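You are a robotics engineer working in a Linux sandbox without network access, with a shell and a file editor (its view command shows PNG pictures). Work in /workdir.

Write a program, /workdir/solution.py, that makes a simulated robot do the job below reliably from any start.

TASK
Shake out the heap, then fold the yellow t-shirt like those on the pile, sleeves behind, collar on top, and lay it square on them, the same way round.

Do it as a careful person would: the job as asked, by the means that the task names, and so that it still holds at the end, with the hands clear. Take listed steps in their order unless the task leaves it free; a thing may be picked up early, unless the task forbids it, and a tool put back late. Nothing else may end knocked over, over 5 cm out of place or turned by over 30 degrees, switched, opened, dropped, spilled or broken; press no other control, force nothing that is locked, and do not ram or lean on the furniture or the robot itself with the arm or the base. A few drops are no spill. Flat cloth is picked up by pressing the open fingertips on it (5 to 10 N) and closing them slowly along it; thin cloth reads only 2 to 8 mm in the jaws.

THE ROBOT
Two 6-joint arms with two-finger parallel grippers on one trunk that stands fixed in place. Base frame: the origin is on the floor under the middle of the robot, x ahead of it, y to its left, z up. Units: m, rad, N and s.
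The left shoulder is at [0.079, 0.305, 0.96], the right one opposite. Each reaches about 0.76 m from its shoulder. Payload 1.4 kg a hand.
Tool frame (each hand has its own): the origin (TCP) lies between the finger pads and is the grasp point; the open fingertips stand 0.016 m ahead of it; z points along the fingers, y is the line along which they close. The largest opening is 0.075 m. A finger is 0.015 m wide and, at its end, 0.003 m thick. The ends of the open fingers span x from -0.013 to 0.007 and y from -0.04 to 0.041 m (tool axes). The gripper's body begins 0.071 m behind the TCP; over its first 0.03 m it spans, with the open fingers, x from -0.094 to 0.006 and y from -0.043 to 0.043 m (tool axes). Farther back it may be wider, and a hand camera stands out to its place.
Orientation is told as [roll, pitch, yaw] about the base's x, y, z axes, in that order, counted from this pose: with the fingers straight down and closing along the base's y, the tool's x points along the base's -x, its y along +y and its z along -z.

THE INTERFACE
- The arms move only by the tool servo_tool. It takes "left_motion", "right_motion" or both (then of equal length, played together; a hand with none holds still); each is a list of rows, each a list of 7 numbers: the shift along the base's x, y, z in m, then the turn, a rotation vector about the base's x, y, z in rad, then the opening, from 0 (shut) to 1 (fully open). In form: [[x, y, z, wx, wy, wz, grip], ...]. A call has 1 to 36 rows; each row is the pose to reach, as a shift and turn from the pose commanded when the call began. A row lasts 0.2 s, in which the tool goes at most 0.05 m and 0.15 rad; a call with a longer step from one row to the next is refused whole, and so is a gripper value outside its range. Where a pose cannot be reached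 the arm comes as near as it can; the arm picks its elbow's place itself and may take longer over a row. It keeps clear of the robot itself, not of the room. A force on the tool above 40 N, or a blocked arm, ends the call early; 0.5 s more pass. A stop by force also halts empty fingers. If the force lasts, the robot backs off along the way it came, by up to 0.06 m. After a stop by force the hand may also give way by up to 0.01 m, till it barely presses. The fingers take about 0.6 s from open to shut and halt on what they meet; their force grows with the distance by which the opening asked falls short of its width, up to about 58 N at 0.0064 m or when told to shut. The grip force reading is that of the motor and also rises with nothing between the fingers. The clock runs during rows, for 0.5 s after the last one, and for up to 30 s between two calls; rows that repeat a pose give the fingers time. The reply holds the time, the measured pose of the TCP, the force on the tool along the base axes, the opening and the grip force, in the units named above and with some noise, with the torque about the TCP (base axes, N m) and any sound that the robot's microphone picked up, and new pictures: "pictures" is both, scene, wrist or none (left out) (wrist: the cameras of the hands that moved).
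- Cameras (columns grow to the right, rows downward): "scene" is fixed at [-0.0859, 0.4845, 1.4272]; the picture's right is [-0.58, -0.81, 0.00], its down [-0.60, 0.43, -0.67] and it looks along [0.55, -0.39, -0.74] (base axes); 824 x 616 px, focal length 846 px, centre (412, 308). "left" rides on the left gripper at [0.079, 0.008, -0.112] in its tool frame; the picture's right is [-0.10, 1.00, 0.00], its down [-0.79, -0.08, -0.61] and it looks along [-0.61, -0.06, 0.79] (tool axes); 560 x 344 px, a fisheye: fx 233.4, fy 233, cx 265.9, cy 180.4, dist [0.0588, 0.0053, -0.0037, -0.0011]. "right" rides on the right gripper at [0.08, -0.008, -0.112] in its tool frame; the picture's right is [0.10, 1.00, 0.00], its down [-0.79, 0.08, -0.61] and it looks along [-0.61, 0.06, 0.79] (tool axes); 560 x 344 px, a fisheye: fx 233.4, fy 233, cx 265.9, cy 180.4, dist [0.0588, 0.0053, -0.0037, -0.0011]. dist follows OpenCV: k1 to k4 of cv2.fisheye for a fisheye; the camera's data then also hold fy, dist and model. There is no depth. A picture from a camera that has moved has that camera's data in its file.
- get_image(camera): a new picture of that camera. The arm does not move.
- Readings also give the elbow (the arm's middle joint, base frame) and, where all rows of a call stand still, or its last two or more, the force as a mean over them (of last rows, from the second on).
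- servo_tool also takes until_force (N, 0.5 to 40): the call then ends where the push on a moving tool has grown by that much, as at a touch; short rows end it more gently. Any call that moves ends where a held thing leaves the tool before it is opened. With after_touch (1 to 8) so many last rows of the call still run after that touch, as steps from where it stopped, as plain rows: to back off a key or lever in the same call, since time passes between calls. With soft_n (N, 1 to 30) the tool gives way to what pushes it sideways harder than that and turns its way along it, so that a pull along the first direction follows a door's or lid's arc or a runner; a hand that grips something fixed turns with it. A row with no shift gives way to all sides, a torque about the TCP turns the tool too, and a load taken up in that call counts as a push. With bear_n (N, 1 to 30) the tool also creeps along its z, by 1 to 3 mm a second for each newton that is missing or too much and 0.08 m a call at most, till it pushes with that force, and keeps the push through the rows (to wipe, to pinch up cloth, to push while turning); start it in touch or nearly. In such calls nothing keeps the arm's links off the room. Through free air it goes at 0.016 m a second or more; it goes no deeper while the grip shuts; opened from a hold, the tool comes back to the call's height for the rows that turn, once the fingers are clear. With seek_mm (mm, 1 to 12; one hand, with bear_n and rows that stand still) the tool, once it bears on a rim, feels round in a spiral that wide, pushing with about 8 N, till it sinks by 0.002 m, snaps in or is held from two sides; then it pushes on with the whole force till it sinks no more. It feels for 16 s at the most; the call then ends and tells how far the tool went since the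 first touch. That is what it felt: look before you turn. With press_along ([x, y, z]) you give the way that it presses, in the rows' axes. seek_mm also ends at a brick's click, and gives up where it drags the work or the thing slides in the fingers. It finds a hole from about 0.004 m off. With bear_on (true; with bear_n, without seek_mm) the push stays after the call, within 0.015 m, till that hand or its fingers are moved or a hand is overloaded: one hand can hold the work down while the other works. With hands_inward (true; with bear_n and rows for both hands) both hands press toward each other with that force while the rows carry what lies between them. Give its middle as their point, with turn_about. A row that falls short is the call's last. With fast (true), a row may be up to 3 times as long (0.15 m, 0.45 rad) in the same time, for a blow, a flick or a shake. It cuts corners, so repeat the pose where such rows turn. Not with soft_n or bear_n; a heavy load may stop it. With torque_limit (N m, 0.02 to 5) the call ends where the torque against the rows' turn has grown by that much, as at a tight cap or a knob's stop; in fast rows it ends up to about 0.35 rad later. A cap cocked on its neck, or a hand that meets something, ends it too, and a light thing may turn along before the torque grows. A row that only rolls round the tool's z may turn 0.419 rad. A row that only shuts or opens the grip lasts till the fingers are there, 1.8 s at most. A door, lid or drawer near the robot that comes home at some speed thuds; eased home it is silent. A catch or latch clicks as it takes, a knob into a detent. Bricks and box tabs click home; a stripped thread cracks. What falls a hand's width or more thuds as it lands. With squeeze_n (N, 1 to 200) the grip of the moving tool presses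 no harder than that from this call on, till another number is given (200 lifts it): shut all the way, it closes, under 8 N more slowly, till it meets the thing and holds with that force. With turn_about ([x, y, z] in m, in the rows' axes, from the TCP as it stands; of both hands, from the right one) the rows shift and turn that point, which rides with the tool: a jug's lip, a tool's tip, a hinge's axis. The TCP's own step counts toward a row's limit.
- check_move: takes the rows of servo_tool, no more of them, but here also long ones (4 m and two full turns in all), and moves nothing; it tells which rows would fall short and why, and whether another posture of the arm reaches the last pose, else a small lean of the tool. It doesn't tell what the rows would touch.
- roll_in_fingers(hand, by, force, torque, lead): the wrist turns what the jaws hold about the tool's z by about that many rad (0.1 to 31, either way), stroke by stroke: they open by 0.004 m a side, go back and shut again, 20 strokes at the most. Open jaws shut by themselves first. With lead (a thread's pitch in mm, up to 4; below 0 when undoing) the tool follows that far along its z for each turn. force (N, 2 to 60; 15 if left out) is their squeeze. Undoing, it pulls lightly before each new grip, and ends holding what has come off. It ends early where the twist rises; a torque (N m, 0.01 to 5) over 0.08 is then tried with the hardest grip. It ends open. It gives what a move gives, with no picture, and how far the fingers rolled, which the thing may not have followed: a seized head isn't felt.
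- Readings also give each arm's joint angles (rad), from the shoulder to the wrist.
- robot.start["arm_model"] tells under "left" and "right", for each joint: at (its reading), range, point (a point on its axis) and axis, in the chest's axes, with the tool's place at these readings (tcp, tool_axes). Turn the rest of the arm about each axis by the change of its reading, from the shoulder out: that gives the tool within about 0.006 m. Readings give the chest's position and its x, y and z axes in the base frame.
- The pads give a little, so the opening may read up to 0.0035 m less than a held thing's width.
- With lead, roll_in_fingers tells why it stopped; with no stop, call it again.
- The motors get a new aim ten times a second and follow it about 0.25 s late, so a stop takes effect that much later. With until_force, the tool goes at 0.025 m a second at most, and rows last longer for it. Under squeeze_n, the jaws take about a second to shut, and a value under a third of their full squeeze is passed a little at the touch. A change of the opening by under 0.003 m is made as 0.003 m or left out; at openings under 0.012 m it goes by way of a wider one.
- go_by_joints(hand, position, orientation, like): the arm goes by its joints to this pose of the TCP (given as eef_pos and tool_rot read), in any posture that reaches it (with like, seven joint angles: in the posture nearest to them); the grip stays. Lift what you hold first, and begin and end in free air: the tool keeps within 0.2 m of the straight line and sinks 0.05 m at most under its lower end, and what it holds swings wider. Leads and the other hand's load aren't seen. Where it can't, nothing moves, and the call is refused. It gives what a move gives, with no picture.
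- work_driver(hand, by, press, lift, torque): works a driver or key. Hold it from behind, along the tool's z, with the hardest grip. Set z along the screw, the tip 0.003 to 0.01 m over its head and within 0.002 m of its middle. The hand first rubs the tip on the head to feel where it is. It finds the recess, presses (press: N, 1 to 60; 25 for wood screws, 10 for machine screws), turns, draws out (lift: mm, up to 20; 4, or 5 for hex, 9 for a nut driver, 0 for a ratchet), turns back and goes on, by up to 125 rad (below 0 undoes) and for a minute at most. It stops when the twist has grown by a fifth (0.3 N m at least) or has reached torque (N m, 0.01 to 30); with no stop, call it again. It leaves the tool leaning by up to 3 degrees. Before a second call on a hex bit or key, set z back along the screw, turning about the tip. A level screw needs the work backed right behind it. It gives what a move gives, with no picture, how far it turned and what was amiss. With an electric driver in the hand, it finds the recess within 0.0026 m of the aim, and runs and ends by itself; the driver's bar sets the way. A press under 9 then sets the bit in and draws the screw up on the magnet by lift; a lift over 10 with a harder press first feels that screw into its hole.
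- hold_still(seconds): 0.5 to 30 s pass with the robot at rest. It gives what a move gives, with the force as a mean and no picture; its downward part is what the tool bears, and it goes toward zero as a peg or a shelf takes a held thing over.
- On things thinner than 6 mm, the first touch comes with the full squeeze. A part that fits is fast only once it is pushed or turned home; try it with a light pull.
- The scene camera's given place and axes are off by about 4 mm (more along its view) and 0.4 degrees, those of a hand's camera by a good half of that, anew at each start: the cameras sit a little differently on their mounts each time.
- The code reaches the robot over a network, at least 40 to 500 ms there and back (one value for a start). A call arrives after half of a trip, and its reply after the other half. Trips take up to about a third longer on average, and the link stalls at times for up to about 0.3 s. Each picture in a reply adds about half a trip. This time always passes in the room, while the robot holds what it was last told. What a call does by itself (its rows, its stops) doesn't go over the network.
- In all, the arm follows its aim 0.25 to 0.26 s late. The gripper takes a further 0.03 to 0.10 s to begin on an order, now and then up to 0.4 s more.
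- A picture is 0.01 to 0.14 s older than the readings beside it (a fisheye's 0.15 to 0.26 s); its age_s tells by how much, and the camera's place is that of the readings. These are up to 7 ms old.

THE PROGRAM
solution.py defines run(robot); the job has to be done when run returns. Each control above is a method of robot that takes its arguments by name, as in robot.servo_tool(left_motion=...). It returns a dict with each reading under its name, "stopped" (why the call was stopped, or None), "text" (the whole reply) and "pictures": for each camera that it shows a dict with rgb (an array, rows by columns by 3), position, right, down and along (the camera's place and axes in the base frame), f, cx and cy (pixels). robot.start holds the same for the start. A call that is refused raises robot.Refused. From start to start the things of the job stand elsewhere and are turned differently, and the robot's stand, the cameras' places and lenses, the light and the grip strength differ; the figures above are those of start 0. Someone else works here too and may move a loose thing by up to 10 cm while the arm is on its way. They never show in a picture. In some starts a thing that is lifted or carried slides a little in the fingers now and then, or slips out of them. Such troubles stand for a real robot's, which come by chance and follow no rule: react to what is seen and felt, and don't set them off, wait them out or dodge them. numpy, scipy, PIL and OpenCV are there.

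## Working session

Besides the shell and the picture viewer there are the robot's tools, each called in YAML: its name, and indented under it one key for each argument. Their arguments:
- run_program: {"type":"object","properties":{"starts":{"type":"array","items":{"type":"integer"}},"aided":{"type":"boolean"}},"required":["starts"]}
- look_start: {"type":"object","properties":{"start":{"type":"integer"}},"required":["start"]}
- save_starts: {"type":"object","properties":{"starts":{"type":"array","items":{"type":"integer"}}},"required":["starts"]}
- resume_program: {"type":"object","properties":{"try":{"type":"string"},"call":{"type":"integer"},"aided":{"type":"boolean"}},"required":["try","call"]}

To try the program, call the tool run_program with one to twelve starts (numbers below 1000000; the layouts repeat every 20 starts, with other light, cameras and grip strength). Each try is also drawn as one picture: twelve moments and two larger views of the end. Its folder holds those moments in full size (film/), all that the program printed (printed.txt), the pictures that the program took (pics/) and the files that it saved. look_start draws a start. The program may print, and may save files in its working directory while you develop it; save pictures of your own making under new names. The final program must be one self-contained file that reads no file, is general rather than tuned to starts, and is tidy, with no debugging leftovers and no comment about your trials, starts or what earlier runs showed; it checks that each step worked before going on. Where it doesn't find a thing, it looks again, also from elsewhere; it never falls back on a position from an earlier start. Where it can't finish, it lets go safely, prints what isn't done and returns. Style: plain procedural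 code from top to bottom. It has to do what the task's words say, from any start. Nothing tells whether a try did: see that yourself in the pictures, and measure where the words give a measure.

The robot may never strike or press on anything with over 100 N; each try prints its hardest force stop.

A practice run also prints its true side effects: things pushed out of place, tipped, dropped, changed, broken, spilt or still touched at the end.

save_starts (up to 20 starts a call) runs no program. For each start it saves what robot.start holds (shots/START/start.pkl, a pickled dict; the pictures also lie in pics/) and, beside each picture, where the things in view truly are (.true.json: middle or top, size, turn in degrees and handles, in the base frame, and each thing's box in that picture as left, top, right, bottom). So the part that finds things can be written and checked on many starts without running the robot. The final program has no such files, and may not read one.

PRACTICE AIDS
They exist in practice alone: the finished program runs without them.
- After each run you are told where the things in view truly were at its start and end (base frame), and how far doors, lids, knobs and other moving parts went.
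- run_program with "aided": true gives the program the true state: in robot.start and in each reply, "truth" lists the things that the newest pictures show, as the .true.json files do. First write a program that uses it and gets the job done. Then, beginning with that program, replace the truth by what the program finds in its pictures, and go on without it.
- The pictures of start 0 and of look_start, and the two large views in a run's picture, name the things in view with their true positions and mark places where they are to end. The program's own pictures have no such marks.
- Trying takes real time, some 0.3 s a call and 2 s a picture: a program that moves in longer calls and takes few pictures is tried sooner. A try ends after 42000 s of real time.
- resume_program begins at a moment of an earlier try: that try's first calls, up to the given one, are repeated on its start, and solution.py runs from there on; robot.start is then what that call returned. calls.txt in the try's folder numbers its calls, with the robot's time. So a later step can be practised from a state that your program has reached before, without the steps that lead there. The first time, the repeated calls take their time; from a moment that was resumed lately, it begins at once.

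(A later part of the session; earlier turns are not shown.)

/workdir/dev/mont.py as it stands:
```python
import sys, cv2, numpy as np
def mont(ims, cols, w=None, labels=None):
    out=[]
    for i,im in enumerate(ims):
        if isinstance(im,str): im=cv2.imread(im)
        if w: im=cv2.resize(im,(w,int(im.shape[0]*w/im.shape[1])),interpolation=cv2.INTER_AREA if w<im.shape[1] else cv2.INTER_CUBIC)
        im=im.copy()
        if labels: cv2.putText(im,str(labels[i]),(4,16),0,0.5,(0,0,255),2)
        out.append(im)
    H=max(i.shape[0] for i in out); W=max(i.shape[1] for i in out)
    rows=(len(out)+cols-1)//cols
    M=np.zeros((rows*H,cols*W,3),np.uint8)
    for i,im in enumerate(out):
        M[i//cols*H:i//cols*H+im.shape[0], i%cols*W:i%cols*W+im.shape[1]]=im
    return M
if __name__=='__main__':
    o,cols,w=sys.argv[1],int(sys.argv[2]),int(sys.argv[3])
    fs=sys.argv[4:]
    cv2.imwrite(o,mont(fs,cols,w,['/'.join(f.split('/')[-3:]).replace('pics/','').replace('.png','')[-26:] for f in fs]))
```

```bash
cd /workdir; ls; ls dev; ls runs; wc -l dev/*.py; cat dev/base.py
```

```text
dev
pics
runs
shots
solution.py
start0
view
act.py
aid.py
base.py
cal0.pkl
cal1.pkl
cal12.pkl
cal15.pkl
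cal17.pkl
cal3.pkl
cal7.pkl
cal9.pkl
e1.py
e2.py
e3.py
e4.py
e5.py
e6.py
e7.py
edges.py
edges2.py
edges3.py
edges4.py
fake.py
geo.py
mont.py
motion.py
raw.py
tops.py
viewsearch.py
002_start1
003_start0
004_start15
005_start11
005_start12
005_start14
005_start15
006_start0
006_start1
006_start12
006_start15
006_start17
006_start3
006_start7
006_start9
007_start0
007_start10
007_start11
007_start12
007_start13
007_start14
007_start16
007_start17
007_start19
007_start2
007_start6
007_start9
008_start10
009_start10
010_start0
010_start10
010_start11
010_start12
010_start13
010_start14
010_start16
010_start17
  137 dev/act.py
  124 dev/aid.py
  172 dev/base.py
   18 dev/e1.py
   33 dev/e2.py
   26 dev/e3.py
   68 dev/e4.py
   15 dev/e5.py
   76 dev/e6.py
   56 dev/e7.py
   75 dev/edges.py
   12 dev/edges2.py
   28 dev/edges3.py
   36 dev/edges4.py
   31 dev/fake.py
   27 dev/geo.py
   19 dev/mont.py
  146 dev/motion.py
    8 dev/raw.py
   15 dev/tops.py
   37 dev/viewsearch.py
 1159 total
import math
import time
import numpy as np
import cv2
from scipy.spatial.transform import Rotation
np.set_printoptions(precision=3, suppress=True, linewidth=200)

HANDS = ("left", "right")
BASE = {"left": np.array([0.06, 0.3, 0.96]), "right": np.array([0.06, -0.3, 0.96])}
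LOW = np.array([-2.5, -1.5, 0.06, -1.51, -1.5, -2.03])
HIGH = np.array([2.5, 2.03, 3.03, 1.51, 1.5, 2.03])
UP = np.array([0.0, 0.0, 1.0])
DOWN = np.diag([-1.0, 1.0, -1.0])
TOOL = np.array([0.044, 0.0, 0.1663])
S = {}


def log(*a):
    with open("log.txt", "a") as f:
        print(*a, file=f)


def rot(v):
    return cv2.Rodrigues(np.asarray(v, float))[0]


def rotvec(R):
    return Rotation.from_matrix(R).as_rotvec()


def unit(v):
    v = np.asarray(v, float)
    return v / (np.linalg.norm(v) + 1e-12)


def wrap(a):
    return (a + np.pi) % (2 * np.pi) - np.pi


def forward(hand, q):
    out = np.array([math.cos(q[0]), math.sin(q[0]), 0.0])
    way = lambda a: math.sin(a) * out + math.cos(a) * UP
    a = q[1] + q[2] + q[3]
    wrist = BASE[hand] + 0.02 * out + 0.264 * way(q[1]) + 0.2522 * way(q[1] + q[2] - 0.24) + 0.074 * way(a)
    R = np.column_stack([-way(a - np.pi / 2), np.cross(UP, out), way(a)]) @ rot([-q[4], 0, 0]) @ rot([0, 0, q[5]])
    return wrist + R @ TOOL, R


def inverse(hand, p, R, loose=False):
    w = p - R @ TOOL - BASE[hand]
    az = math.atan2(w[1], w[0])
    out = np.array([math.cos(az), math.sin(az), 0.0])
    side = np.array([-out[1], out[0], 0.0])
    z = R[:, 2]
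    a = math.atan2(z @ out, z[2])
    if a < -0.6:
        a += 2 * np.pi
    lean = math.asin(np.clip(z @ side, -1, 1))
    x0 = math.cos(a) * out - math.sin(a) * UP
    roll = math.atan2(-(x0 @ R[:, 1]), x0 @ R[:, 0])
    r, h = w @ out - 0.02 - 0.074 * math.sin(a), w[2] - 0.074 * math.cos(a)
    c = (r * r + h * h - 0.264 ** 2 - 0.2522 ** 2) / (2 * 0.264 * 0.2522)
    if abs(c) > 0.992 and not loose:
        return None
    bend = math.acos(np.clip(c, -1, 1))
    a1 = math.atan2(r, h) - math.atan2(0.2522 * math.sin(bend), 0.264 + 0.2522 * c)
    q = np.array([az, a1, bend + 0.24, a - a1 - bend - 0.24, lean, roll])
    return q if loose or (np.all(q > LOW) and np.all(q < HIGH)) else None


def aim(yaw, tilt=0.0, toward=None):
    toward = yaw if toward is None else toward
    return rot(tilt * np.array([math.sin(toward), -math.cos(toward), 0])) @ rot(yaw * UP) @ DOWN


def azimuth(hand, p):
    return math.atan2(p[1] - BASE[hand][1], p[0] - BASE[hand][0])


def measured(hand):
    r = S["reply"]
    return np.array(r[hand + "_eef_pos"]), Rotation.from_euler("xyz", r[hand + "_tool_rot"]).as_matrix() @ DOWN


def begin(robot):
    S.update(robot=robot, reply=robot.start, pose={}, grip={})
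    for hand in HANDS:
        S["pose"][hand] = measured(hand)
        S["grip"][hand] = 1.0 if robot.start[hand + "_opening"] > 0.04 else 0.0


def play(paths, **options):
    """paths: hand -> list of (p, R, grip), one a row."""
    n = max(len(v) for v in paths.values())
    paths = {h: list(v) + [v[-1]] * (n - len(v)) for h, v in paths.items()}
    for i in range(0, n, 36):
        rows = {}
        for h, path in paths.items():
            p0, R0 = path[i - 1][:2] if i else S["pose"][h]
            rows[h + "_motion"] = [[*map(float, p - p0), *map(float, rotvec(R @ R0.T)), float(g)] for p, R, g in path[i:i + 36]]
        t0 = time.time()
        r = S["reply"] = S["robot"].servo_tool(**rows, **options)
        for h, path in paths.items():
            p, R, g = path[i:i + 36][-1]
            short = [v for k, v in r.items() if k.startswith(h + " hand")]
            S["grip"][h] = g
            m = S["pose"][h] = measured(h)
            log("  t=%.1f (%.1fs real)" % (r["t"], time.time() - t0), h, "to", p, "err", m[0] - p, rotvec(m[1] @ R.T), "F", r[h + "_force"], "open", r[h + "_opening"], r[h + "_finger_force"], r["stopped"] or "", short or "", r.get("sound", ""))
        if r["stopped"]:
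            break
    return r


def line(a, b, grip, step=0.04, turn=0.13, n=None):
    w = rotvec(b[1] @ a[1].T)
    n = n or max(1, math.ceil(np.linalg.norm(b[0] - a[0]) / step), math.ceil(np.linalg.norm(w) / turn))
    return [(a[0] + (b[0] - a[0]) * k / n, rot(w * k / n) @ a[1], grip) for k in range(1, n + 1)]


def swing(hand, a, b, grip, step=0.047, turn=0.14):
    qa, qb = inverse(hand, *a, loose=True), inverse(hand, *b, loose=True)
    if qa is None or qb is None:
        log("swing: no joints", hand, qa, qb)
        return line(a, b, grip)
    fine = [forward(hand, qa + (qb - qa) * k / 20) for k in range(21)]
    worst = max(max(np.linalg.norm(v[0] - u[0]) / step, np.linalg.norm(rotvec(v[1] @ u[1].T)) / turn) for u, v in zip(fine, fine[1:]))
    n = max(1, math.ceil(20 * worst))
    return [(*forward(hand, qa + (qb - qa) * k / n), grip) for k in range(1, n + 1)]


def go(hand, p, R=None, grip=None, step=0.04, **options):
    a = S["pose"][hand]
    return play({hand: line(a, (np.array(p, float), a[1] if R is None else R), S["grip"][hand] if grip is None else grip, step)}, **options)


def fly(hand, p, R, grip=None, **options):
    return play({hand: swing(hand, S["pose"][hand], (np.array(p, float), R), S["grip"][hand] if grip is None else grip)}, **options)


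def truth():
    for t in S["reply"].get("truth", []):
        if t["name"].startswith("yellow"):
            return t


def start_id():
    L = np.array([[0.3085, 0.3783, 0.9765], [0.2444, 0.343, 0.9762], [0.2964, 0.354, 1.0211], [0.2897, 0.3848, 0.9766], [0.2282, 0.3231, 1.007], [0.3034, 0.3267, 1.0095], [0.3199, 0.3569, 1.0152], [0.2742, 0.2837, 0.9763], [0.2708, 0.2886, 0.9975], [0.3188, 0.3818, 1.0067], [0.3356, 0.3488, 0.9769], [0.2603, 0.2969, 0.9765], [0.2487, 0.3591, 0.9767], [0.3288, 0.4277, 0.9765], [0.2517, 0.3651, 0.9765], [0.2656, 0.381, 0.9766], [0.2806, 0.3109, 0.9766], [0.2634, 0.2954, 0.9763], [0.306, 0.3909, 0.9766], [0.3044, 0.4032, 0.9765]])
    return int(np.argmin(np.linalg.norm(L - S['robot'].start['left_eef_pos'], axis=1)))


def path_through(hand, poses, grip, step=0.045):
    rows, a = [], S["pose"][hand]
    for b in poses:
        rows += swing(hand, a, b, grip, step)
        a = b
    return rows


def reach(hand, p, roll=0.0, least=0.0):
    az = azimuth(hand, p)
    for tilt in np.arange(least, 2.2, 0.03):
        if inverse(hand, np.array(p, float), aim(az + roll, tilt, az)) is not None:
            R = aim(az + roll, tilt + (0.06 if tilt > least else 0), az)
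            return np.array(p, float), R
    raise ValueError(p)


def show(tag=""):
    t = truth()
    log(tag, "TRUTH", {k: v for k, v in (t or {}).items() if k not in ("name", "corners", "box")})

VIEW = np.array([0.0, -0.04, 1.02, 1.38, -0.07, -1.88])
```

```bash
cd /workdir; cat dev/motion.py; cat dev/act.py
```

```text
TABLE_Z = 0.74
BEAM = (np.array([-0.14, -0.44, 0.79]), np.array([0.14, 0.44, 0.85]))
TIPS = np.array([[0.007, 0, 0.016], [-0.013, 0, 0.016]])
HULL = np.array([[x, y, -0.071] for x in (-0.094, 0.006) for y in (-0.055, 0, 0.055)]
                + [[x, y, -0.035] for x in (-0.045, 0.007) for y in (-0.05, 0, 0.05)]
                + [[x, y, z] for x in (0.062, 0.1) for y in (-0.022, 0.022) for z in (-0.095, -0.13)])


def at(xy, z):
    return np.array([xy[0], xy[1], z])


def heading(a):
    return np.array([math.cos(a), math.sin(a)])


def bearing(v):
    return math.atan2(v[1], v[0])


def posed(yaw, lean):
    """The tool turned by yaw, its fingers leaning toward the level vector lean by its length."""
    return rot([lean[1], -lean[0], 0]) @ rot(yaw * UP) @ DOWN


def split(R):
    z = R[:, 2]
    lean = unit(z[:2]) * math.acos(np.clip(-z[2], -1, 1))
    flat = rot([-lean[1], lean[0], 0]) @ R @ DOWN
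    return math.atan2(flat[1, 0], flat[0, 0]), lean


def allowed(hand, p, R, floor=TABLE_Z, slack=0.0):
    q = inverse(hand, p, R)
    if q is None or np.any(q < LOW + slack) or np.any(q > HIGH - slack) or q[2] < 0.38 + 3 * slack:
        return False
    pts = p + HULL @ R.T
    if pts[:, 2].min() < floor + 0.012:
        return False
    gap = np.maximum(np.maximum(BEAM[0] - pts, pts - BEAM[1]), 0)
    return bool(np.linalg.norm(gap, axis=1).min() > 0.012 and np.linalg.norm(pts[:, :2] - BASE[hand][:2], axis=1).min() > 0.075)


def tip_pose(xy, z, R):
    """The TCP's place when the fingertips touch the height z at xy."""
    tips = TIPS @ R.T
    return at(np.asarray(xy) - tips.mean(0)[:2], z - tips[:, 2].min())


def stance(hand, xy, yaw, z=TABLE_Z, slack=1.6, both_ways=True, then=None):
    """An orientation with level fingertips at xy whose yaw is near the one wished."""
    best = None
    az = azimuth(hand, xy)
    for off in np.arange(-slack, slack + 0.01, 0.1):
        for flip in ((0, np.pi) if both_ways else (0,)):
            y = az + wrap(yaw + off + flip - az)
            for tilt in sorted(np.arange(-0.8, 0.81, 0.05), key=abs):
                cost = abs(off) + 0.6 * abs(tilt) + 0.12 * abs(y - az)
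                if best and cost >= best[0]:
                    break
                R = posed(y, tilt * heading(y))
                p = tip_pose(xy, z, R)
                if allowed(hand, p, R, slack=0.02) and allowed(hand, p + 0.04 * UP, R):
                    best = (cost, p, R)
                    break
    return best and best[1:]


def carry_path(hand, points, R_end, count, floor=TABLE_Z):
    """Poses through the points that lean outward as far as the arm needs."""
    p0, R0 = S["pose"][hand]
    (y0, l0), (y1, l1) = split(R0), split(R_end)
    y0 = azimuth(hand, p0) + wrap(y0 - azimuth(hand, p0))
    y1 = azimuth(hand, points[-1]) + wrap(y1 - azimuth(hand, points[-1]))
    points = np.array([p0] + list(points))
    P = np.concatenate([np.linspace(a, b, n, endpoint=False) for a, b, n in zip(points, points[1:], count)] + [points[-1:]])
    s = np.linspace(0, 1, len(P))
    yaws, leans, need = [], [], []
    for p, f in zip(P, s):
        az = azimuth(hand, p)
        yaws.append(float(np.clip(y0 + (y1 - y0) * f, az - 1.9, az + 1.9)))
        leans.append(l0 + (l1 - l0) * f)
        extra = next((e for e in np.arange(0, 2.1, 0.04) if allowed(hand, p, posed(yaws[-1], leans[-1] + e * heading(az)), floor)), None)
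        if extra is None:
            if 0 < f < 1:
                log("  unreachable", hand, p)
            extra = need[-1] if need else 0
        need.append(extra + 0.03 * (extra > 0))
    need = np.array(need)
    way = np.concatenate([[0], np.cumsum(np.linalg.norm(np.diff(P, axis=0), axis=1))])
    out = []
    for i, p in enumerate(P):
        lean = leans[i]
        smooth = min(np.max(need - 3.0 * np.abs(way - way[i])), 6 * way[i], 6 * (way[-1] - way[i]))
        R = posed(yaws[i], lean + max(smooth, need[i]) * heading(azimuth(hand, p)))
        out.append((p, R if allowed(hand, p, R, floor) else posed(yaws[i], lean + need[i] * heading(azimuth(hand, p)))))
    out[0] = (p0, R0)
    return out


def into_rows(paths, step, turn=0.14):
    n = len(next(iter(paths.values())))
    cost = np.array([max(max(np.linalg.norm(v[i + 1][0] - v[i][0]) / step, np.linalg.norm(rotvec(v[i + 1][1] @ v[i][1].T)) / turn, 1e-6)
                         for v in paths.values()) for i in range(n - 1)])
    clock = np.concatenate([[0], np.cumsum(cost)])
    marks = np.interp(np.linspace(0, clock[-1], math.ceil(clock[-1]) + 1)[1:], clock, np.arange(n))
    rows = {}
    for h, v in paths.items():
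        rows[h] = []
        for m in marks:
            i = min(int(m), n - 2)
            (p, R), (p1, R1) = v[i], v[i + 1]
            rows[h].append((p + (p1 - p) * (m - i), rot(rotvec(R1 @ R.T) * (m - i)) @ R, S["grip"][h]))
    return rows


def carry_rows(plans, step=0.047):
    """plans: hand -> (points, last orientation); all hands pass their n-th points together."""
    legs = [np.linalg.norm(np.diff([S["pose"][h][0]] + list(v[0]), axis=0), axis=1) for h, v in plans.items()]
    count = np.maximum(np.ceil(np.max(legs, axis=0) / 0.012).astype(int), 2)
    return into_rows({h: carry_path(h, v[0], v[1], count) for h, v in plans.items()}, step)


def carry(plans, step=0.047, **options):
    return play(carry_rows(plans, step), **options)


def travel(goals, grip, **options):
    """Empty hands go by their joints to the poses."""
    rows = {}
    for h, b in goals.items():
        rows[h] = swing(h, S["pose"][h], b, grip)
    return play(rows, **options)


def lifted(hand, pose, rise):
    p, R = pose
    yaw, lean = split(R)
    p = p + rise * UP
    for e in np.arange(0, 2, 0.04):
        R = posed(yaw, lean + e * heading(azimuth(hand, p)))
        if allowed(hand, p, R, slack=0.01):
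            return p, R
    return p, pose[1]


import pickle
PARK = (np.array([0.5, -0.14, 0.97]), aim(0.35, 0.3))
VIEW = np.array([-0.12, -0.04, 1.02, 1.38, -0.07, -1.88])
CAL = [[1.18, 0.269, 1.238, 1.345, 0.646, 0.887], [0.1, 0.117, 0.894, 1.408, -0.112, 1.709], [-0.56, -0.223, 1.365, 1.44, 0.772, 0.775]]
OPEN = 0.075


def snap(hand, tag):
    r = S["robot"].get_image(camera=hand)
    if "truth" in r and any(t["name"].startswith("yellow") for t in r["truth"]):
        S["truth"] = [t for t in r["truth"] if t["name"].startswith("yellow")][0]
    for t in r.get("truth", []):
        if "white" in t["name"]:
            S["pile"] = t
    S["n"] = S.get("n", 0) + 1
    d = dict(hand=hand, cam=r["pictures"][hand], truth=r.get("truth"), tag=tag, t=S["reply"]["t"])
    if hand != "scene":
        d.update(pose=measured(hand), q=S["reply"][hand + "_joint angles"], opening=S["reply"][hand + "_opening"])
    pickle.dump(d, open("shot_%03d_%02d_%s_%s.pkl" % (int(S["reply"]["t"]), S["n"], hand, tag), "wb"))
    t = S.get("truth", {})
    log("SNAP", tag, hand, t.get("own_corners"), t.get("neck"), t.get("lies_open"), t.get("top_z"))
    return r


def overview(tag):
    travel({"right": PARK, "left": forward("left", VIEW)}, 0.2)
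    snap("left", tag)
    return np.array(S["truth"]["own_corners"] + [S["truth"]["neck"]])[:, :2]


def pinch(grasps, opening=0.04, z=TABLE_Z, press=5, **options):
    """grasps: hand -> (xy, yaw, sweep): the fingers meet at xy + sweep."""
    poses = {h: stance(h, xy, yaw, z) for h, (xy, yaw, sweep) in grasps.items()}
    log("PINCH", grasps, {h: v and split(v[1]) for h, v in poses.items()})
    g = opening / OPEN
    rows = {}
    for h, v in poses.items():
        top = lifted(h, v, 0.1)
        rows[h] = swing(h, S["pose"][h], top, g) + line(top, (v[0] + 0.04 * UP, v[1]), g, 0.03)
    play(rows)
    for h in poses:
        snap(h, "hover")
    for h, (p, R) in poses.items():
        near = p - 0.009 * R[:, 2]
        sweep = at(grasps[h][2], 0)
        rows[h] = line(S["pose"][h], (near, R), g, n=2) + [(near, R, g)] * 4 + [(near + sweep * min(1, f + 0.33), R, g * (1 - f)) for f in (0.33, 0.67, 1)]
    play(rows, bear_n=press, **options)
    for h in poses:
        snap(h, "shut")


def shake(hands, drop=0.1, times=2):
    play({h: [(S["pose"][h][0] - d * drop * UP, S["pose"][h][1], 0) for d in (1, 1, 0, 0) * times] for h in hands}, fast=True)


LEANS = sorted(([x, y] for x in np.arange(-2, 2, 0.08) for y in np.arange(-2, 2, 0.08)), key=np.linalg.norm)


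def end_pose(hand, xy, yaw, z, lean=(0, 0)):
    """A pose over xy at the height z, or else just above it, whose lean is the nearest to the one wished."""
    az = azimuth(hand, xy)
    yaw = az + float(np.clip(wrap(yaw - az), -1.8, 1.8))
    for dz in np.arange(0, 0.2, 0.015):
        for e in LEANS[:1400]:
            R = posed(yaw, np.add(lean, e))
            if allowed(hand, at(xy, z + dz), R, slack=0.01):
                return at(xy, z + dz), R
    raise ValueError((hand, xy))


def release(hands, away=(0, 0), opening=0.035):
    rows, g = {}, opening / OPEN
    for h in hands:
        p, R = S["pose"][h]
        yaw, lean = split(R)
        q = p - 0.025 * R[:, 2] + at(away, 0)
        out = end_pose(h, q[:2], yaw, q[2], lean)
        up = end_pose(h, q[:2], yaw, q[2] + 0.08, split(out[1])[1])
        rows[h] = [(p + k * 0.001 * UP, R, g) for k in (1, 2, 3)] + line((p + 0.003 * UP, R), out, g, 0.02) + line(out, up, g)
    play(rows)


def lay_one(a, b, length, shakes=1):
    p, R = S["pose"]["left"]
    top = at(a, TABLE_Z + length + 0.03)
    yaw = azimuth("left", top) + wrap(split(R)[0] - azimuth("left", p))
    carry({"left": ([p + 0.15 * UP, top], end_pose("left", a, yaw, top[2])[1])})
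    if shakes:
        shake(["left"], 0.06, shakes)
    e = end_pose("left", b, azimuth("left", b) + wrap(yaw - azimuth("left", a)), 0.775)
    carry({"left": ([e[0]], e[1])})


def lay_two(a, b, width, length, shakes=1, zend=0.768):
    """From the middle a to the middle b."""
    n = unit(b - a)
    across = bearing(n) + math.copysign(np.pi / 2, n[0])
    side = {"left": 0.5 * heading(across), "right": -0.5 * heading(across)}
    now = {h: S["pose"][h][0] for h in HANDS}
    d = (now["left"] - now["right"])[:2]
    turn = wrap(across - bearing(d))
    yaws = {h: split(S["pose"][h][1])[0] + turn for h in HANDS}
    z = TABLE_Z + length + 0.02
    plans = {}
    for h in HANDS:
        e = end_pose(h, a + side[h] * width, yaws[h], z)
        plans[h] = ([now[h] + 0.1 * UP, e[0]], e[1])
    carry(plans)
    if shakes:
        shake(HANDS, 0.06, shakes)
    for h in HANDS + ("scene",):
        snap(h, "hang")
    for h in HANDS:
        e = end_pose(h, b + side[h] * width, yaws[h], zend, -0.5 * n)
        plans[h] = ([e[0]], e[1])
    carry(plans)
    release(HANDS, 0.015 * n)


def fold(edge, n, depth, bite=0.022, z_end=0.016, opening=0.04, lean=0.6, **options):
    """Turns the edge over along n about the line that lies depth inside of it."""
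    pinch({"left": (edge + (bite - opening / 2) * n, bearing(n) + np.pi / 2, opening / 2 * n)}, opening, **options)
    p, R = S["pose"]["left"]
    yaw, tilt = split(R)
    tip = p + 0.016 * R[:, 2]
    radius = depth - bite
    points = []
    for a in np.linspace(0, np.pi, 7)[1:]:
        t = at(tip[:2] + radius * (1 - math.cos(a)) * n, TABLE_Z + 0.8 * radius * math.sin(a) + z_end * a / np.pi)
        points.append(t - 0.016 * posed(yaw, tilt - lean * a / np.pi * n)[:, 2])
    e = end_pose("left", points[-1][:2], yaw, points[-1][2], -lean * n)
    carry({"left": (points[:-1] + [e[0]], e[1])}, step=0.03)
    snap("left", "over")
    snap("scene", "over")
    release(["left"], 0.01 * n)
```

```bash
cd /workdir; cat dev/e6.py; cat dev/e7.py; cat runs/009_start10/calls.txt | head -120
```

```text
def frame():
    K = np.array(S["truth"]["own_corners"] + [S["truth"]["neck"]])[:, :2]
    return K


def transfer(edge, n, d, target, top):
    """edge: middle of the fold edge, n: from it toward the collar, d: the same on the pile."""
    opening = 0.07
    yaw = bearing(n) - np.pi / 2
    pose = stance("left", edge + 0.015 * n, yaw, slack=0.3, both_ways=False)
    g = opening / OPEN
    top_pose = lifted("left", pose, 0.1)
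    play({"left": swing("left", S["pose"]["left"], top_pose, g) + line(top_pose, (pose[0] + 0.05 * UP, pose[1]), g, 0.03)})
    snap("left", "hover")
    p, R = pose
    near = p + 0.014 * UP
    play({"left": line(S["pose"]["left"], (near, R), g, n=2) + [(near, R, g)] * 5 + [(near + at(0.015 * n, 0) * min(1, f + 0.33), R, g * (1 - f)) for f in (0.33, 0.67, 1)]}, bear_n=6)
    snap("left", "shut")
    p, R = S["pose"]["left"]
    up = end_pose("left", p[:2] + 0.12 * n, yaw, TABLE_Z + 0.29)
    carry({"left": ([up[0]], up[1])})
    snap("scene", "hang")
    snap("right", "hang")
    start = target + 0.25 * d
    yaw = bearing(d) + np.pi / 2
    e = end_pose("left", start, yaw, top + 0.25)
    play({"left": swing("left", S["pose"]["left"], e, 0)})
    snap("scene", "hang2")
    snap("left", "hang2")
    e = end_pose("left", target + 0.01 * d, yaw, top + 0.03, 0.5 * d)
    carry({"left": ([e[0]], e[1])}, step=0.03)
    snap("left", "down")
    release(["left"], -0.02 * d, 0.045)
    travel({"left": forward("left", np.array(CAL[0]))}, 0.3)
    snap("left", "pile")
    snap("scene", "pile")


def run(robot):
    begin(robot)
    t0 = time.time()
    try:
        snap("left", "begin")
        K = frame()
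        c = unit(K[1] - K[0])
        a = np.array([c[1], -c[0]])
        pinch({"right": (K[0] + 0.02 * c + 0.002 * a, bearing(c), 0.02 * a), "left": (K[1] - 0.02 * c + 0.002 * a, bearing(c), 0.02 * a)}, squeeze_n=25)
        lay_two(np.array([0.68, 0.165]), np.array([0.27, 0.315]), 0.275, 0.41)
        overview("laid")
        K = frame()
        hem = (K[0] + K[1]) / 2
        a = unit(K[4] - hem)
        c = np.array([-a[1], a[0]])
        for sleeve, corner, s in ((2, 1, 1), (3, 0, -1)):
            K = frame()
            u = s * (K[sleeve] - hem) @ c
            fold(K[sleeve] - 0.008 * a, -s * c, u - 0.1, z_end=0.018, squeeze_n=200)
            overview("sleeve%d" % sleeve)
            K = frame()
            u = s * (K[corner] - hem) @ c
            fold(K[corner] + 0.02 * a, -s * c, u / 2 + 0.003, z_end=0.014)
            overview("corner%d" % corner)
        fold(hem, a, 0.2, bite=0.03, z_end=0.025, opening=0.05, lean=0.0)
        overview("half")
        pile = S["pile"]
        log(pile)
        yaw = math.radians(-40)
        d = np.array([-math.sin(yaw), math.cos(yaw)])
        transfer(hem + 0.205 * a, a, d, np.array([0.048, 0.572]) - 0.1 * d, 0.782)
    except Exception as e:
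        import traceback
        log(traceback.format_exc())
        print(repr(e))
    print(round(time.time() - t0))


def piles(tag):
    r = snap("left", tag)
    out = {t["name"]: (np.array(t["centre"]), t["yaw"], t["tilt"]) for t in r["truth"] if "folded" in t["name"]}
    log("PILE", tag, out)
    return out


def run(robot):
    begin(robot)
    t0 = time.time()
    k = [0, 10, 11, 12, 13, 14, 16, 17].index(start_id())
    try:
        travel({"right": PARK, "left": forward("left", np.array(CAL[0]))}, 1)
        c, yaw, _ = piles("start")["folded white t-shirt"]
        d = heading(math.radians(yaw + 90))
        if k < 4:
            press = (3, 6, 12, 20)[k]
            y0 = 0.6
            R = posed(y0, (0, 0))
            p = tip_pose(c[:2], 0.782, R)
            travel({"left": lifted("left", (p, R), 0.08)}, 1)
            carry({"left": ([p + 0.006 * UP], R)})
            a = (p + 0.006 * UP, R)
            b = (a[0] + [0.15, 0.03, 0], posed(y0 + 1.2, (0, 0)))
            play({"left": [(*a, 1)] * 6 + line(a, b, 1, 0.012, 0.08)}, bear_n=press)
            piles("moved")
            a, b = S["pose"]["left"], (at(p[:2], S["pose"]["left"][0][2]), R)
            play({"left": [(*a, 1)] * 3 + line(a, b, 1, 0.012, 0.08)}, bear_n=press)
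            go("left", S["pose"]["left"][0] + 0.08 * UP)
        else:
            n = np.array([d[1], -d[0]])
            for sign, centre in ((1, c[:2]), (-1, None)):
                if centre is None:
                    c, yaw, _ = piles("moved")["folded white t-shirt"]
                    d = heading(math.radians(yaw + 90))
                    n, centre = np.array([d[1], -d[0]]), c[:2]
                u = sign * n
                off = (0.0, 0.0, 0.05, 0.08)[k - 4] * d
                g = (1, 1, 1, 0)[k - 4]
                p, R = stance("left", centre + off - 0.125 * u, bearing(u), slack=0.2)
                p = p + (0.008, 0.025, 0.008, 0.008)[k - 4] * UP
                travel({"left": lifted("left", (p, R), 0.1)}, g)
                carry({"left": ([p], R)})
                carry({"left": ([p + at((0.09 if sign > 0 else 0.09) * u, 0)], R)}, step=0.015)
                p = S["pose"]["left"][0]
                carry({"left": ([p - at(0.015 * u, 0), p - at(0.015 * u, -0.1)], R)})
                travel({"left": forward("left", np.array(CAL[0]))}, 0)
        travel({"left": forward("left", np.array(CAL[0]))}, 0)
        piles("end")
    except Exception as e:
        import traceback
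        log(traceback.format_exc())
        print(repr(e))
    print(round(time.time() - t0))
1 1.8 s servo_tool
2 4.7 s servo_tool
3 5.9 s hold_still
4 6.0 s get_image
5 10.2 s servo_tool
6 11.3 s hold_still
7 11.5 s get_image
8 13.7 s servo_tool
9 14.8 s hold_still
10 15.0 s get_image
11 17.7 s servo_tool
12 18.9 s hold_still
13 19.0 s get_image
14 20.0 s servo_tool
15 23.9 s servo_tool
16 25.0 s hold_still
17 25.2 s get_image
18 28.1 s servo_tool
19 29.2 s servo_tool
20 29.4 s get_image
21 30.6 s servo_tool
22 39.4 s servo_tool
23 39.6 s get_image
24 43.4 s servo_tool
25 44.8 s servo_tool
26 48.7 s servo_tool
27 50.9 s servo_tool
28 51.0 s get_image
29 53.4 s servo_tool
30 54.5 s servo_tool
31 54.7 s get_image
32 55.8 s servo_tool
33 59.3 s servo_tool
34 59.5 s get_image
35 62.0 s servo_tool
36 62.9 s servo_tool
37 63.8 s servo_tool
38 65.3 s servo_tool
39 65.4 s get_image
40 65.7 s get_image
41 68.4 s servo_tool
42 70.3 s servo_tool
43 72.8 s servo_tool
44 76.1 s servo_tool
45 77.2 s hold_still
46 77.4 s get_image
47 80.8 s servo_tool
48 81.9 s servo_tool
49 82.0 s get_image
50 82.3 s get_image
51 83.5 s servo_tool
52 91.9 s servo_tool
53 92.1 s get_image
54 92.3 s get_image
55 95.6 s servo_tool
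56 96.5 s servo_tool
57 97.4 s servo_tool
58 98.8 s servo_tool
59 99.0 s get_image
60 99.2 s get_image
61 102.4 s servo_tool
62 104.3 s servo_tool
63 106.8 s servo_tool
64 110.0 s servo_tool
65 111.2 s hold_still
66 111.3 s get_image
67 116.5 s servo_tool
68 117.8 s servo_tool
69 117.9 s get_image
70 118.2 s get_image
71 119.4 s servo_tool
72 127.7 s servo_tool
73 127.8 s get_image
74 128.1 s get_image
75 130.9 s servo_tool
76 131.9 s servo_tool
77 132.8 s servo_tool
78 134.3 s servo_tool
79 134.4 s get_image
80 134.7 s get_image
81 138.4 s servo_tool
82 140.6 s servo_tool
83 143.1 s servo_tool
84 148.0 s servo_tool
85 149.2 s hold_still
86 152.8 s servo_tool
87 152.9 s get_image
88 153.2 s get_image
89 160.5 s servo_tool
90 160.7 s get_image
91 160.9 s get_image
92 163.7 s servo_tool
93 165.2 s servo_tool
94 165.3 s get_image
95 165.6 s get_image
96 165.8 s get_image
97 169.3 s servo_tool
98 171.4 s servo_tool
99 174.4 s servo_tool
100 174.6 s get_image
101 178.2 s servo_tool
102 178.4 s get_image
103 178.6 s get_image
104 183.1 s servo_tool
105 183.3 s get_image
106 183.5 s get_image
107 187.1 s servo_tool
108 188.6 s servo_tool
109 188.8 s get_image
110 189.0 s get_image
111 189.3 s get_image
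112 192.9 s servo_tool
113 194.5 s servo_tool
114 198.0 s servo_tool
115 198.1 s get_image
116 202.6 s servo_tool
117 202.8 s get_image
118 205.9 s servo_tool
119 206.1 s get_image
120 208.3 s servo_tool
```

View /workdir/start0/pics/000_scene.png

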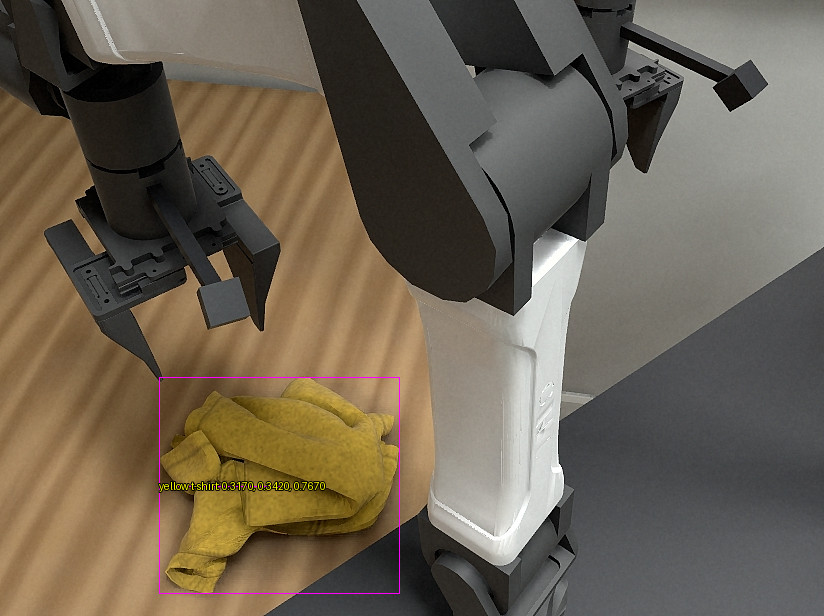

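```bash
cd /workdir; ls runs/009_start10 runs/009_start10/film; cat dev/tops.py dev/raw.py dev/geo.py dev/fake.py; cat shots/0/*.true.json | head -80; ls shots/0 shots/0/pics
```

```text
runs/009_start10:
calls.txt
film
film.png
log.txt
pics
printed.txt
shot_174_01_left_begin.pkl
shot_178_02_right_hover.pkl
shot_178_03_left_hover.pkl
shot_183_04_right_shut.pkl
shot_183_05_left_shut.pkl
shot_188_06_left_hang.pkl
shot_188_07_right_hang.pkl
shot_188_08_scene_hang.pkl
shot_198_09_left_laid.pkl
shot_202_10_left_hover.pkl
shot_205_11_left_shut.pkl
shot_208_12_left_over.pkl
shot_208_13_scene_over.pkl
shot_215_14_left_sleeve2.pkl
shot_220_15_left_hover.pkl
shot_227_16_left_shut.pkl
shot_229_17_left_over.pkl
shot_229_18_scene_over.pkl
shot_236_19_left_corner1.pkl
shot_241_20_left_hover.pkl
shot_244_21_left_shut.pkl
shot_246_22_left_over.pkl
shot_246_23_scene_over.pkl
shot_253_24_left_sleeve3.pkl
shot_258_25_left_hover.pkl
shot_261_26_left_shut.pkl
shot_263_27_left_over.pkl
shot_263_28_scene_over.pkl
shot_270_29_left_corner0.pkl
shot_273_30_left_hover.pkl
shot_276_31_left_shut.pkl
shot_280_32_left_over.pkl
shot_280_33_scene_over.pkl
shot_286_34_left_half.pkl
shot_293_35_left_hover.pkl
shot_297_36_left_shut.pkl
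shot_299_37_scene_hang.pkl
shot_299_38_right_hang.pkl
shot_307_39_scene_hang2.pkl
shot_307_40_left_hang2.pkl
shot_310_41_left_down.pkl
shot_317_42_left_pile.pkl
shot_317_43_scene_pile.pkl
solution.py

runs/009_start10/film:
00_148s.png
01_169s.png
02_189s.png
03_189s.png
04_209s.png
05_230s.png
06_247s.png
07_264s.png
08_281s.png
09_297s.png
10_307s.png
11_318s.png
import sys,glob,pickle,numpy as np,cv2
sys.path.insert(0,'/workdir/dev')
from geo import *; from mont import mont
def one(f,res=0.002,x0=0.1,x1=0.85,y0=-0.1,y1=0.7,marks=True):
    d=pickle.load(open(f,'rb')); cam=d['cam']
    im=top(cam,cam['rgb'],0.745,x0,x1,y0,y1,res)[...,::-1].copy()
    if marks:
      for t in d['truth'] or []:
        if t['name'].startswith('yellow'):
            for i,k in enumerate(t['own_corners']+[t['neck']]):
                c=(int((y1-k[1])/res),int((x1-k[0])/res)); cv2.circle(im,c,3,(0,0,255),-1); cv2.putText(im,'0123N'[i],(c[0]+4,c[1]),0,0.5,(255,0,0),2)
    return im
if __name__=='__main__':
    cols=int(sys.argv[1]); res=float(sys.argv[2]); fs=sys.argv[3:]
    cv2.imwrite('/workdir/view/a.png',mont([one(f,res) for f in fs],cols,None,[f.split('/')[-2][4:]+' '+f.split('_')[-1][:-4] for f in fs]))
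import sys,pickle,cv2
sys.path.insert(0,'/workdir/dev')
from mont import mont
cols,w=int(sys.argv[1]),int(sys.argv[2]); fs=sys.argv[3:]; ims=[]
for f in fs:
    d=pickle.load(open(f,'rb')); im=d['cam']['rgb'][...,::-1]
    ims.append(im if d['hand']=='scene' else im[::-1,::-1])
cv2.imwrite('/workdir/view/a.png',mont(ims,cols,w,[f.split('/')[-2][4:]+' '+f.split('/')[-1][5:-4] for f in fs]))
import numpy as np, cv2
def project(cam,P):
    d=np.asarray(P,float)-np.asarray(cam['position'])
    x,y,z=d@np.asarray(cam['right']),d@np.asarray(cam['down']),d@np.asarray(cam['along'])
    if cam.get('model')=='fisheye':
        r=np.hypot(x,y)+1e-9; th=np.arctan2(r,z); k=cam['dist']; t2=th*th
        td=th*(1+t2*(k[0]+t2*(k[1]+t2*(k[2]+t2*k[3]))))
        u=cam['cx']+cam['f']*td*x/r; v=cam['cy']+cam['fy']*td*y/r
        bad=th>1.25
    else:
        bad=z<0.01; z=np.maximum(z,0.01)
        u=cam['cx']+cam['f']*x/z; v=cam['cy']+cam['f']*y/z
    return np.stack([np.where(bad,-1e4,u),np.where(bad,-1e4,v)],-1)
def top(cam,rgb,z=0.74,x0=-0.4,x1=1.0,y0=-0.3,y1=1.1,res=0.002):
    xs=np.arange(x1,x0,-res); ys=np.arange(y1,y0,-res)
    X,Y=np.meshgrid(xs,ys,indexing='ij')
    uv=project(cam,np.stack([X,Y,np.full_like(X,z)],-1)).astype(np.float32)
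    return cv2.remap(rgb,uv[...,0],uv[...,1],cv2.INTER_LINEAR)
def grid(im,x1=1.0,y1=1.1,res=0.002,step=0.1):
    im=im.copy()
    for k in np.arange(-20,20)*step:
        r=int(round((x1-k)/res)); c=int(round((y1-k)/res))
        if 0<=r<im.shape[0]:
            im[r,::4]=255; cv2.putText(im,'%.1f'%k,(0,r),0,0.35,(0,0,255),1)
        if 0<=c<im.shape[1]:
            im[::4,c]=255; cv2.putText(im,'%.1f'%k,(c,10),0,0.35,(0,0,255),1)
    return im
"""Dry run of solution.py against a robot that only checks row limits and reach."""
import sys,pickle,numpy as np,os,importlib.util
from scipy.spatial.transform import Rotation as Rt
class Fake:
    class Refused(Exception): pass
    def __init__(s,m,sid,truths=None):
        s.m=m; s.start=pickle.load(open(f'/workdir/shots/{sid}/start.pkl','rb')); s.r=dict(s.start); s.truths=truths; s.sim=0
        s.pose={h:(np.array(s.r[h+'_eef_pos']),Rt.from_euler('xyz',s.r[h+'_tool_rot']).as_matrix()@m.DOWN) for h in m.HANDS}
    def servo_tool(s,fast=False,**k):
        n=0
        for h in s.m.HANDS:
            rows=k.get(h+'_motion')
            if not rows: continue
            assert len(rows)<=36; n=len(rows)
            p0,R0=s.pose[h]; pp,RR=p0,R0
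            for r in rows:
                p=p0+r[:3]; R=s.m.rot(r[3:6])@R0; f=3 if fast else 1
                assert np.linalg.norm(p-pp)<=0.05*f,('step',p,pp); assert np.linalg.norm(s.m.rotvec(R@RR.T))<=0.15*f,'turn'
                q=s.m.inverse(h,p,R,loose=True)
                if np.any(q<s.m.LOW-0.025) or np.any(q>s.m.HIGH+0.025) or q[2]<0.25: print('OUT',h,p,q)
                if p[2]<0.745: print('LOW',h,p)
                pp,RR=p,R
            s.pose[h]=(pp,RR); s.r[h+'_eef_pos']=list(pp); s.r[h+'_tool_rot']=list(Rt.from_matrix(RR@s.m.DOWN).as_euler('xyz'))
        s.r['t']+=0.2*n+0.7
        return dict(s.r)
    def hold_still(s,seconds): return dict(s.r)
    def get_image(s,camera):
        r=dict(s.r); r['truth']=s.truths(s) if s.truths else []
        return r
def load():
    spec=importlib.util.spec_from_file_location('sol','/workdir/solution.py'); m=importlib.util.module_from_spec(spec); spec.loader.exec_module(m); return m
shots/0:
pics
start.pkl

shots/0/pics:
000_left.json
000_left.png
000_left.true.json
000_right.json
000_right.png
000_right.true.json
000_scene.json
000_scene.png
000_scene.true.jsoncat: 'shots/0/*.true.json': No such file or directory
```

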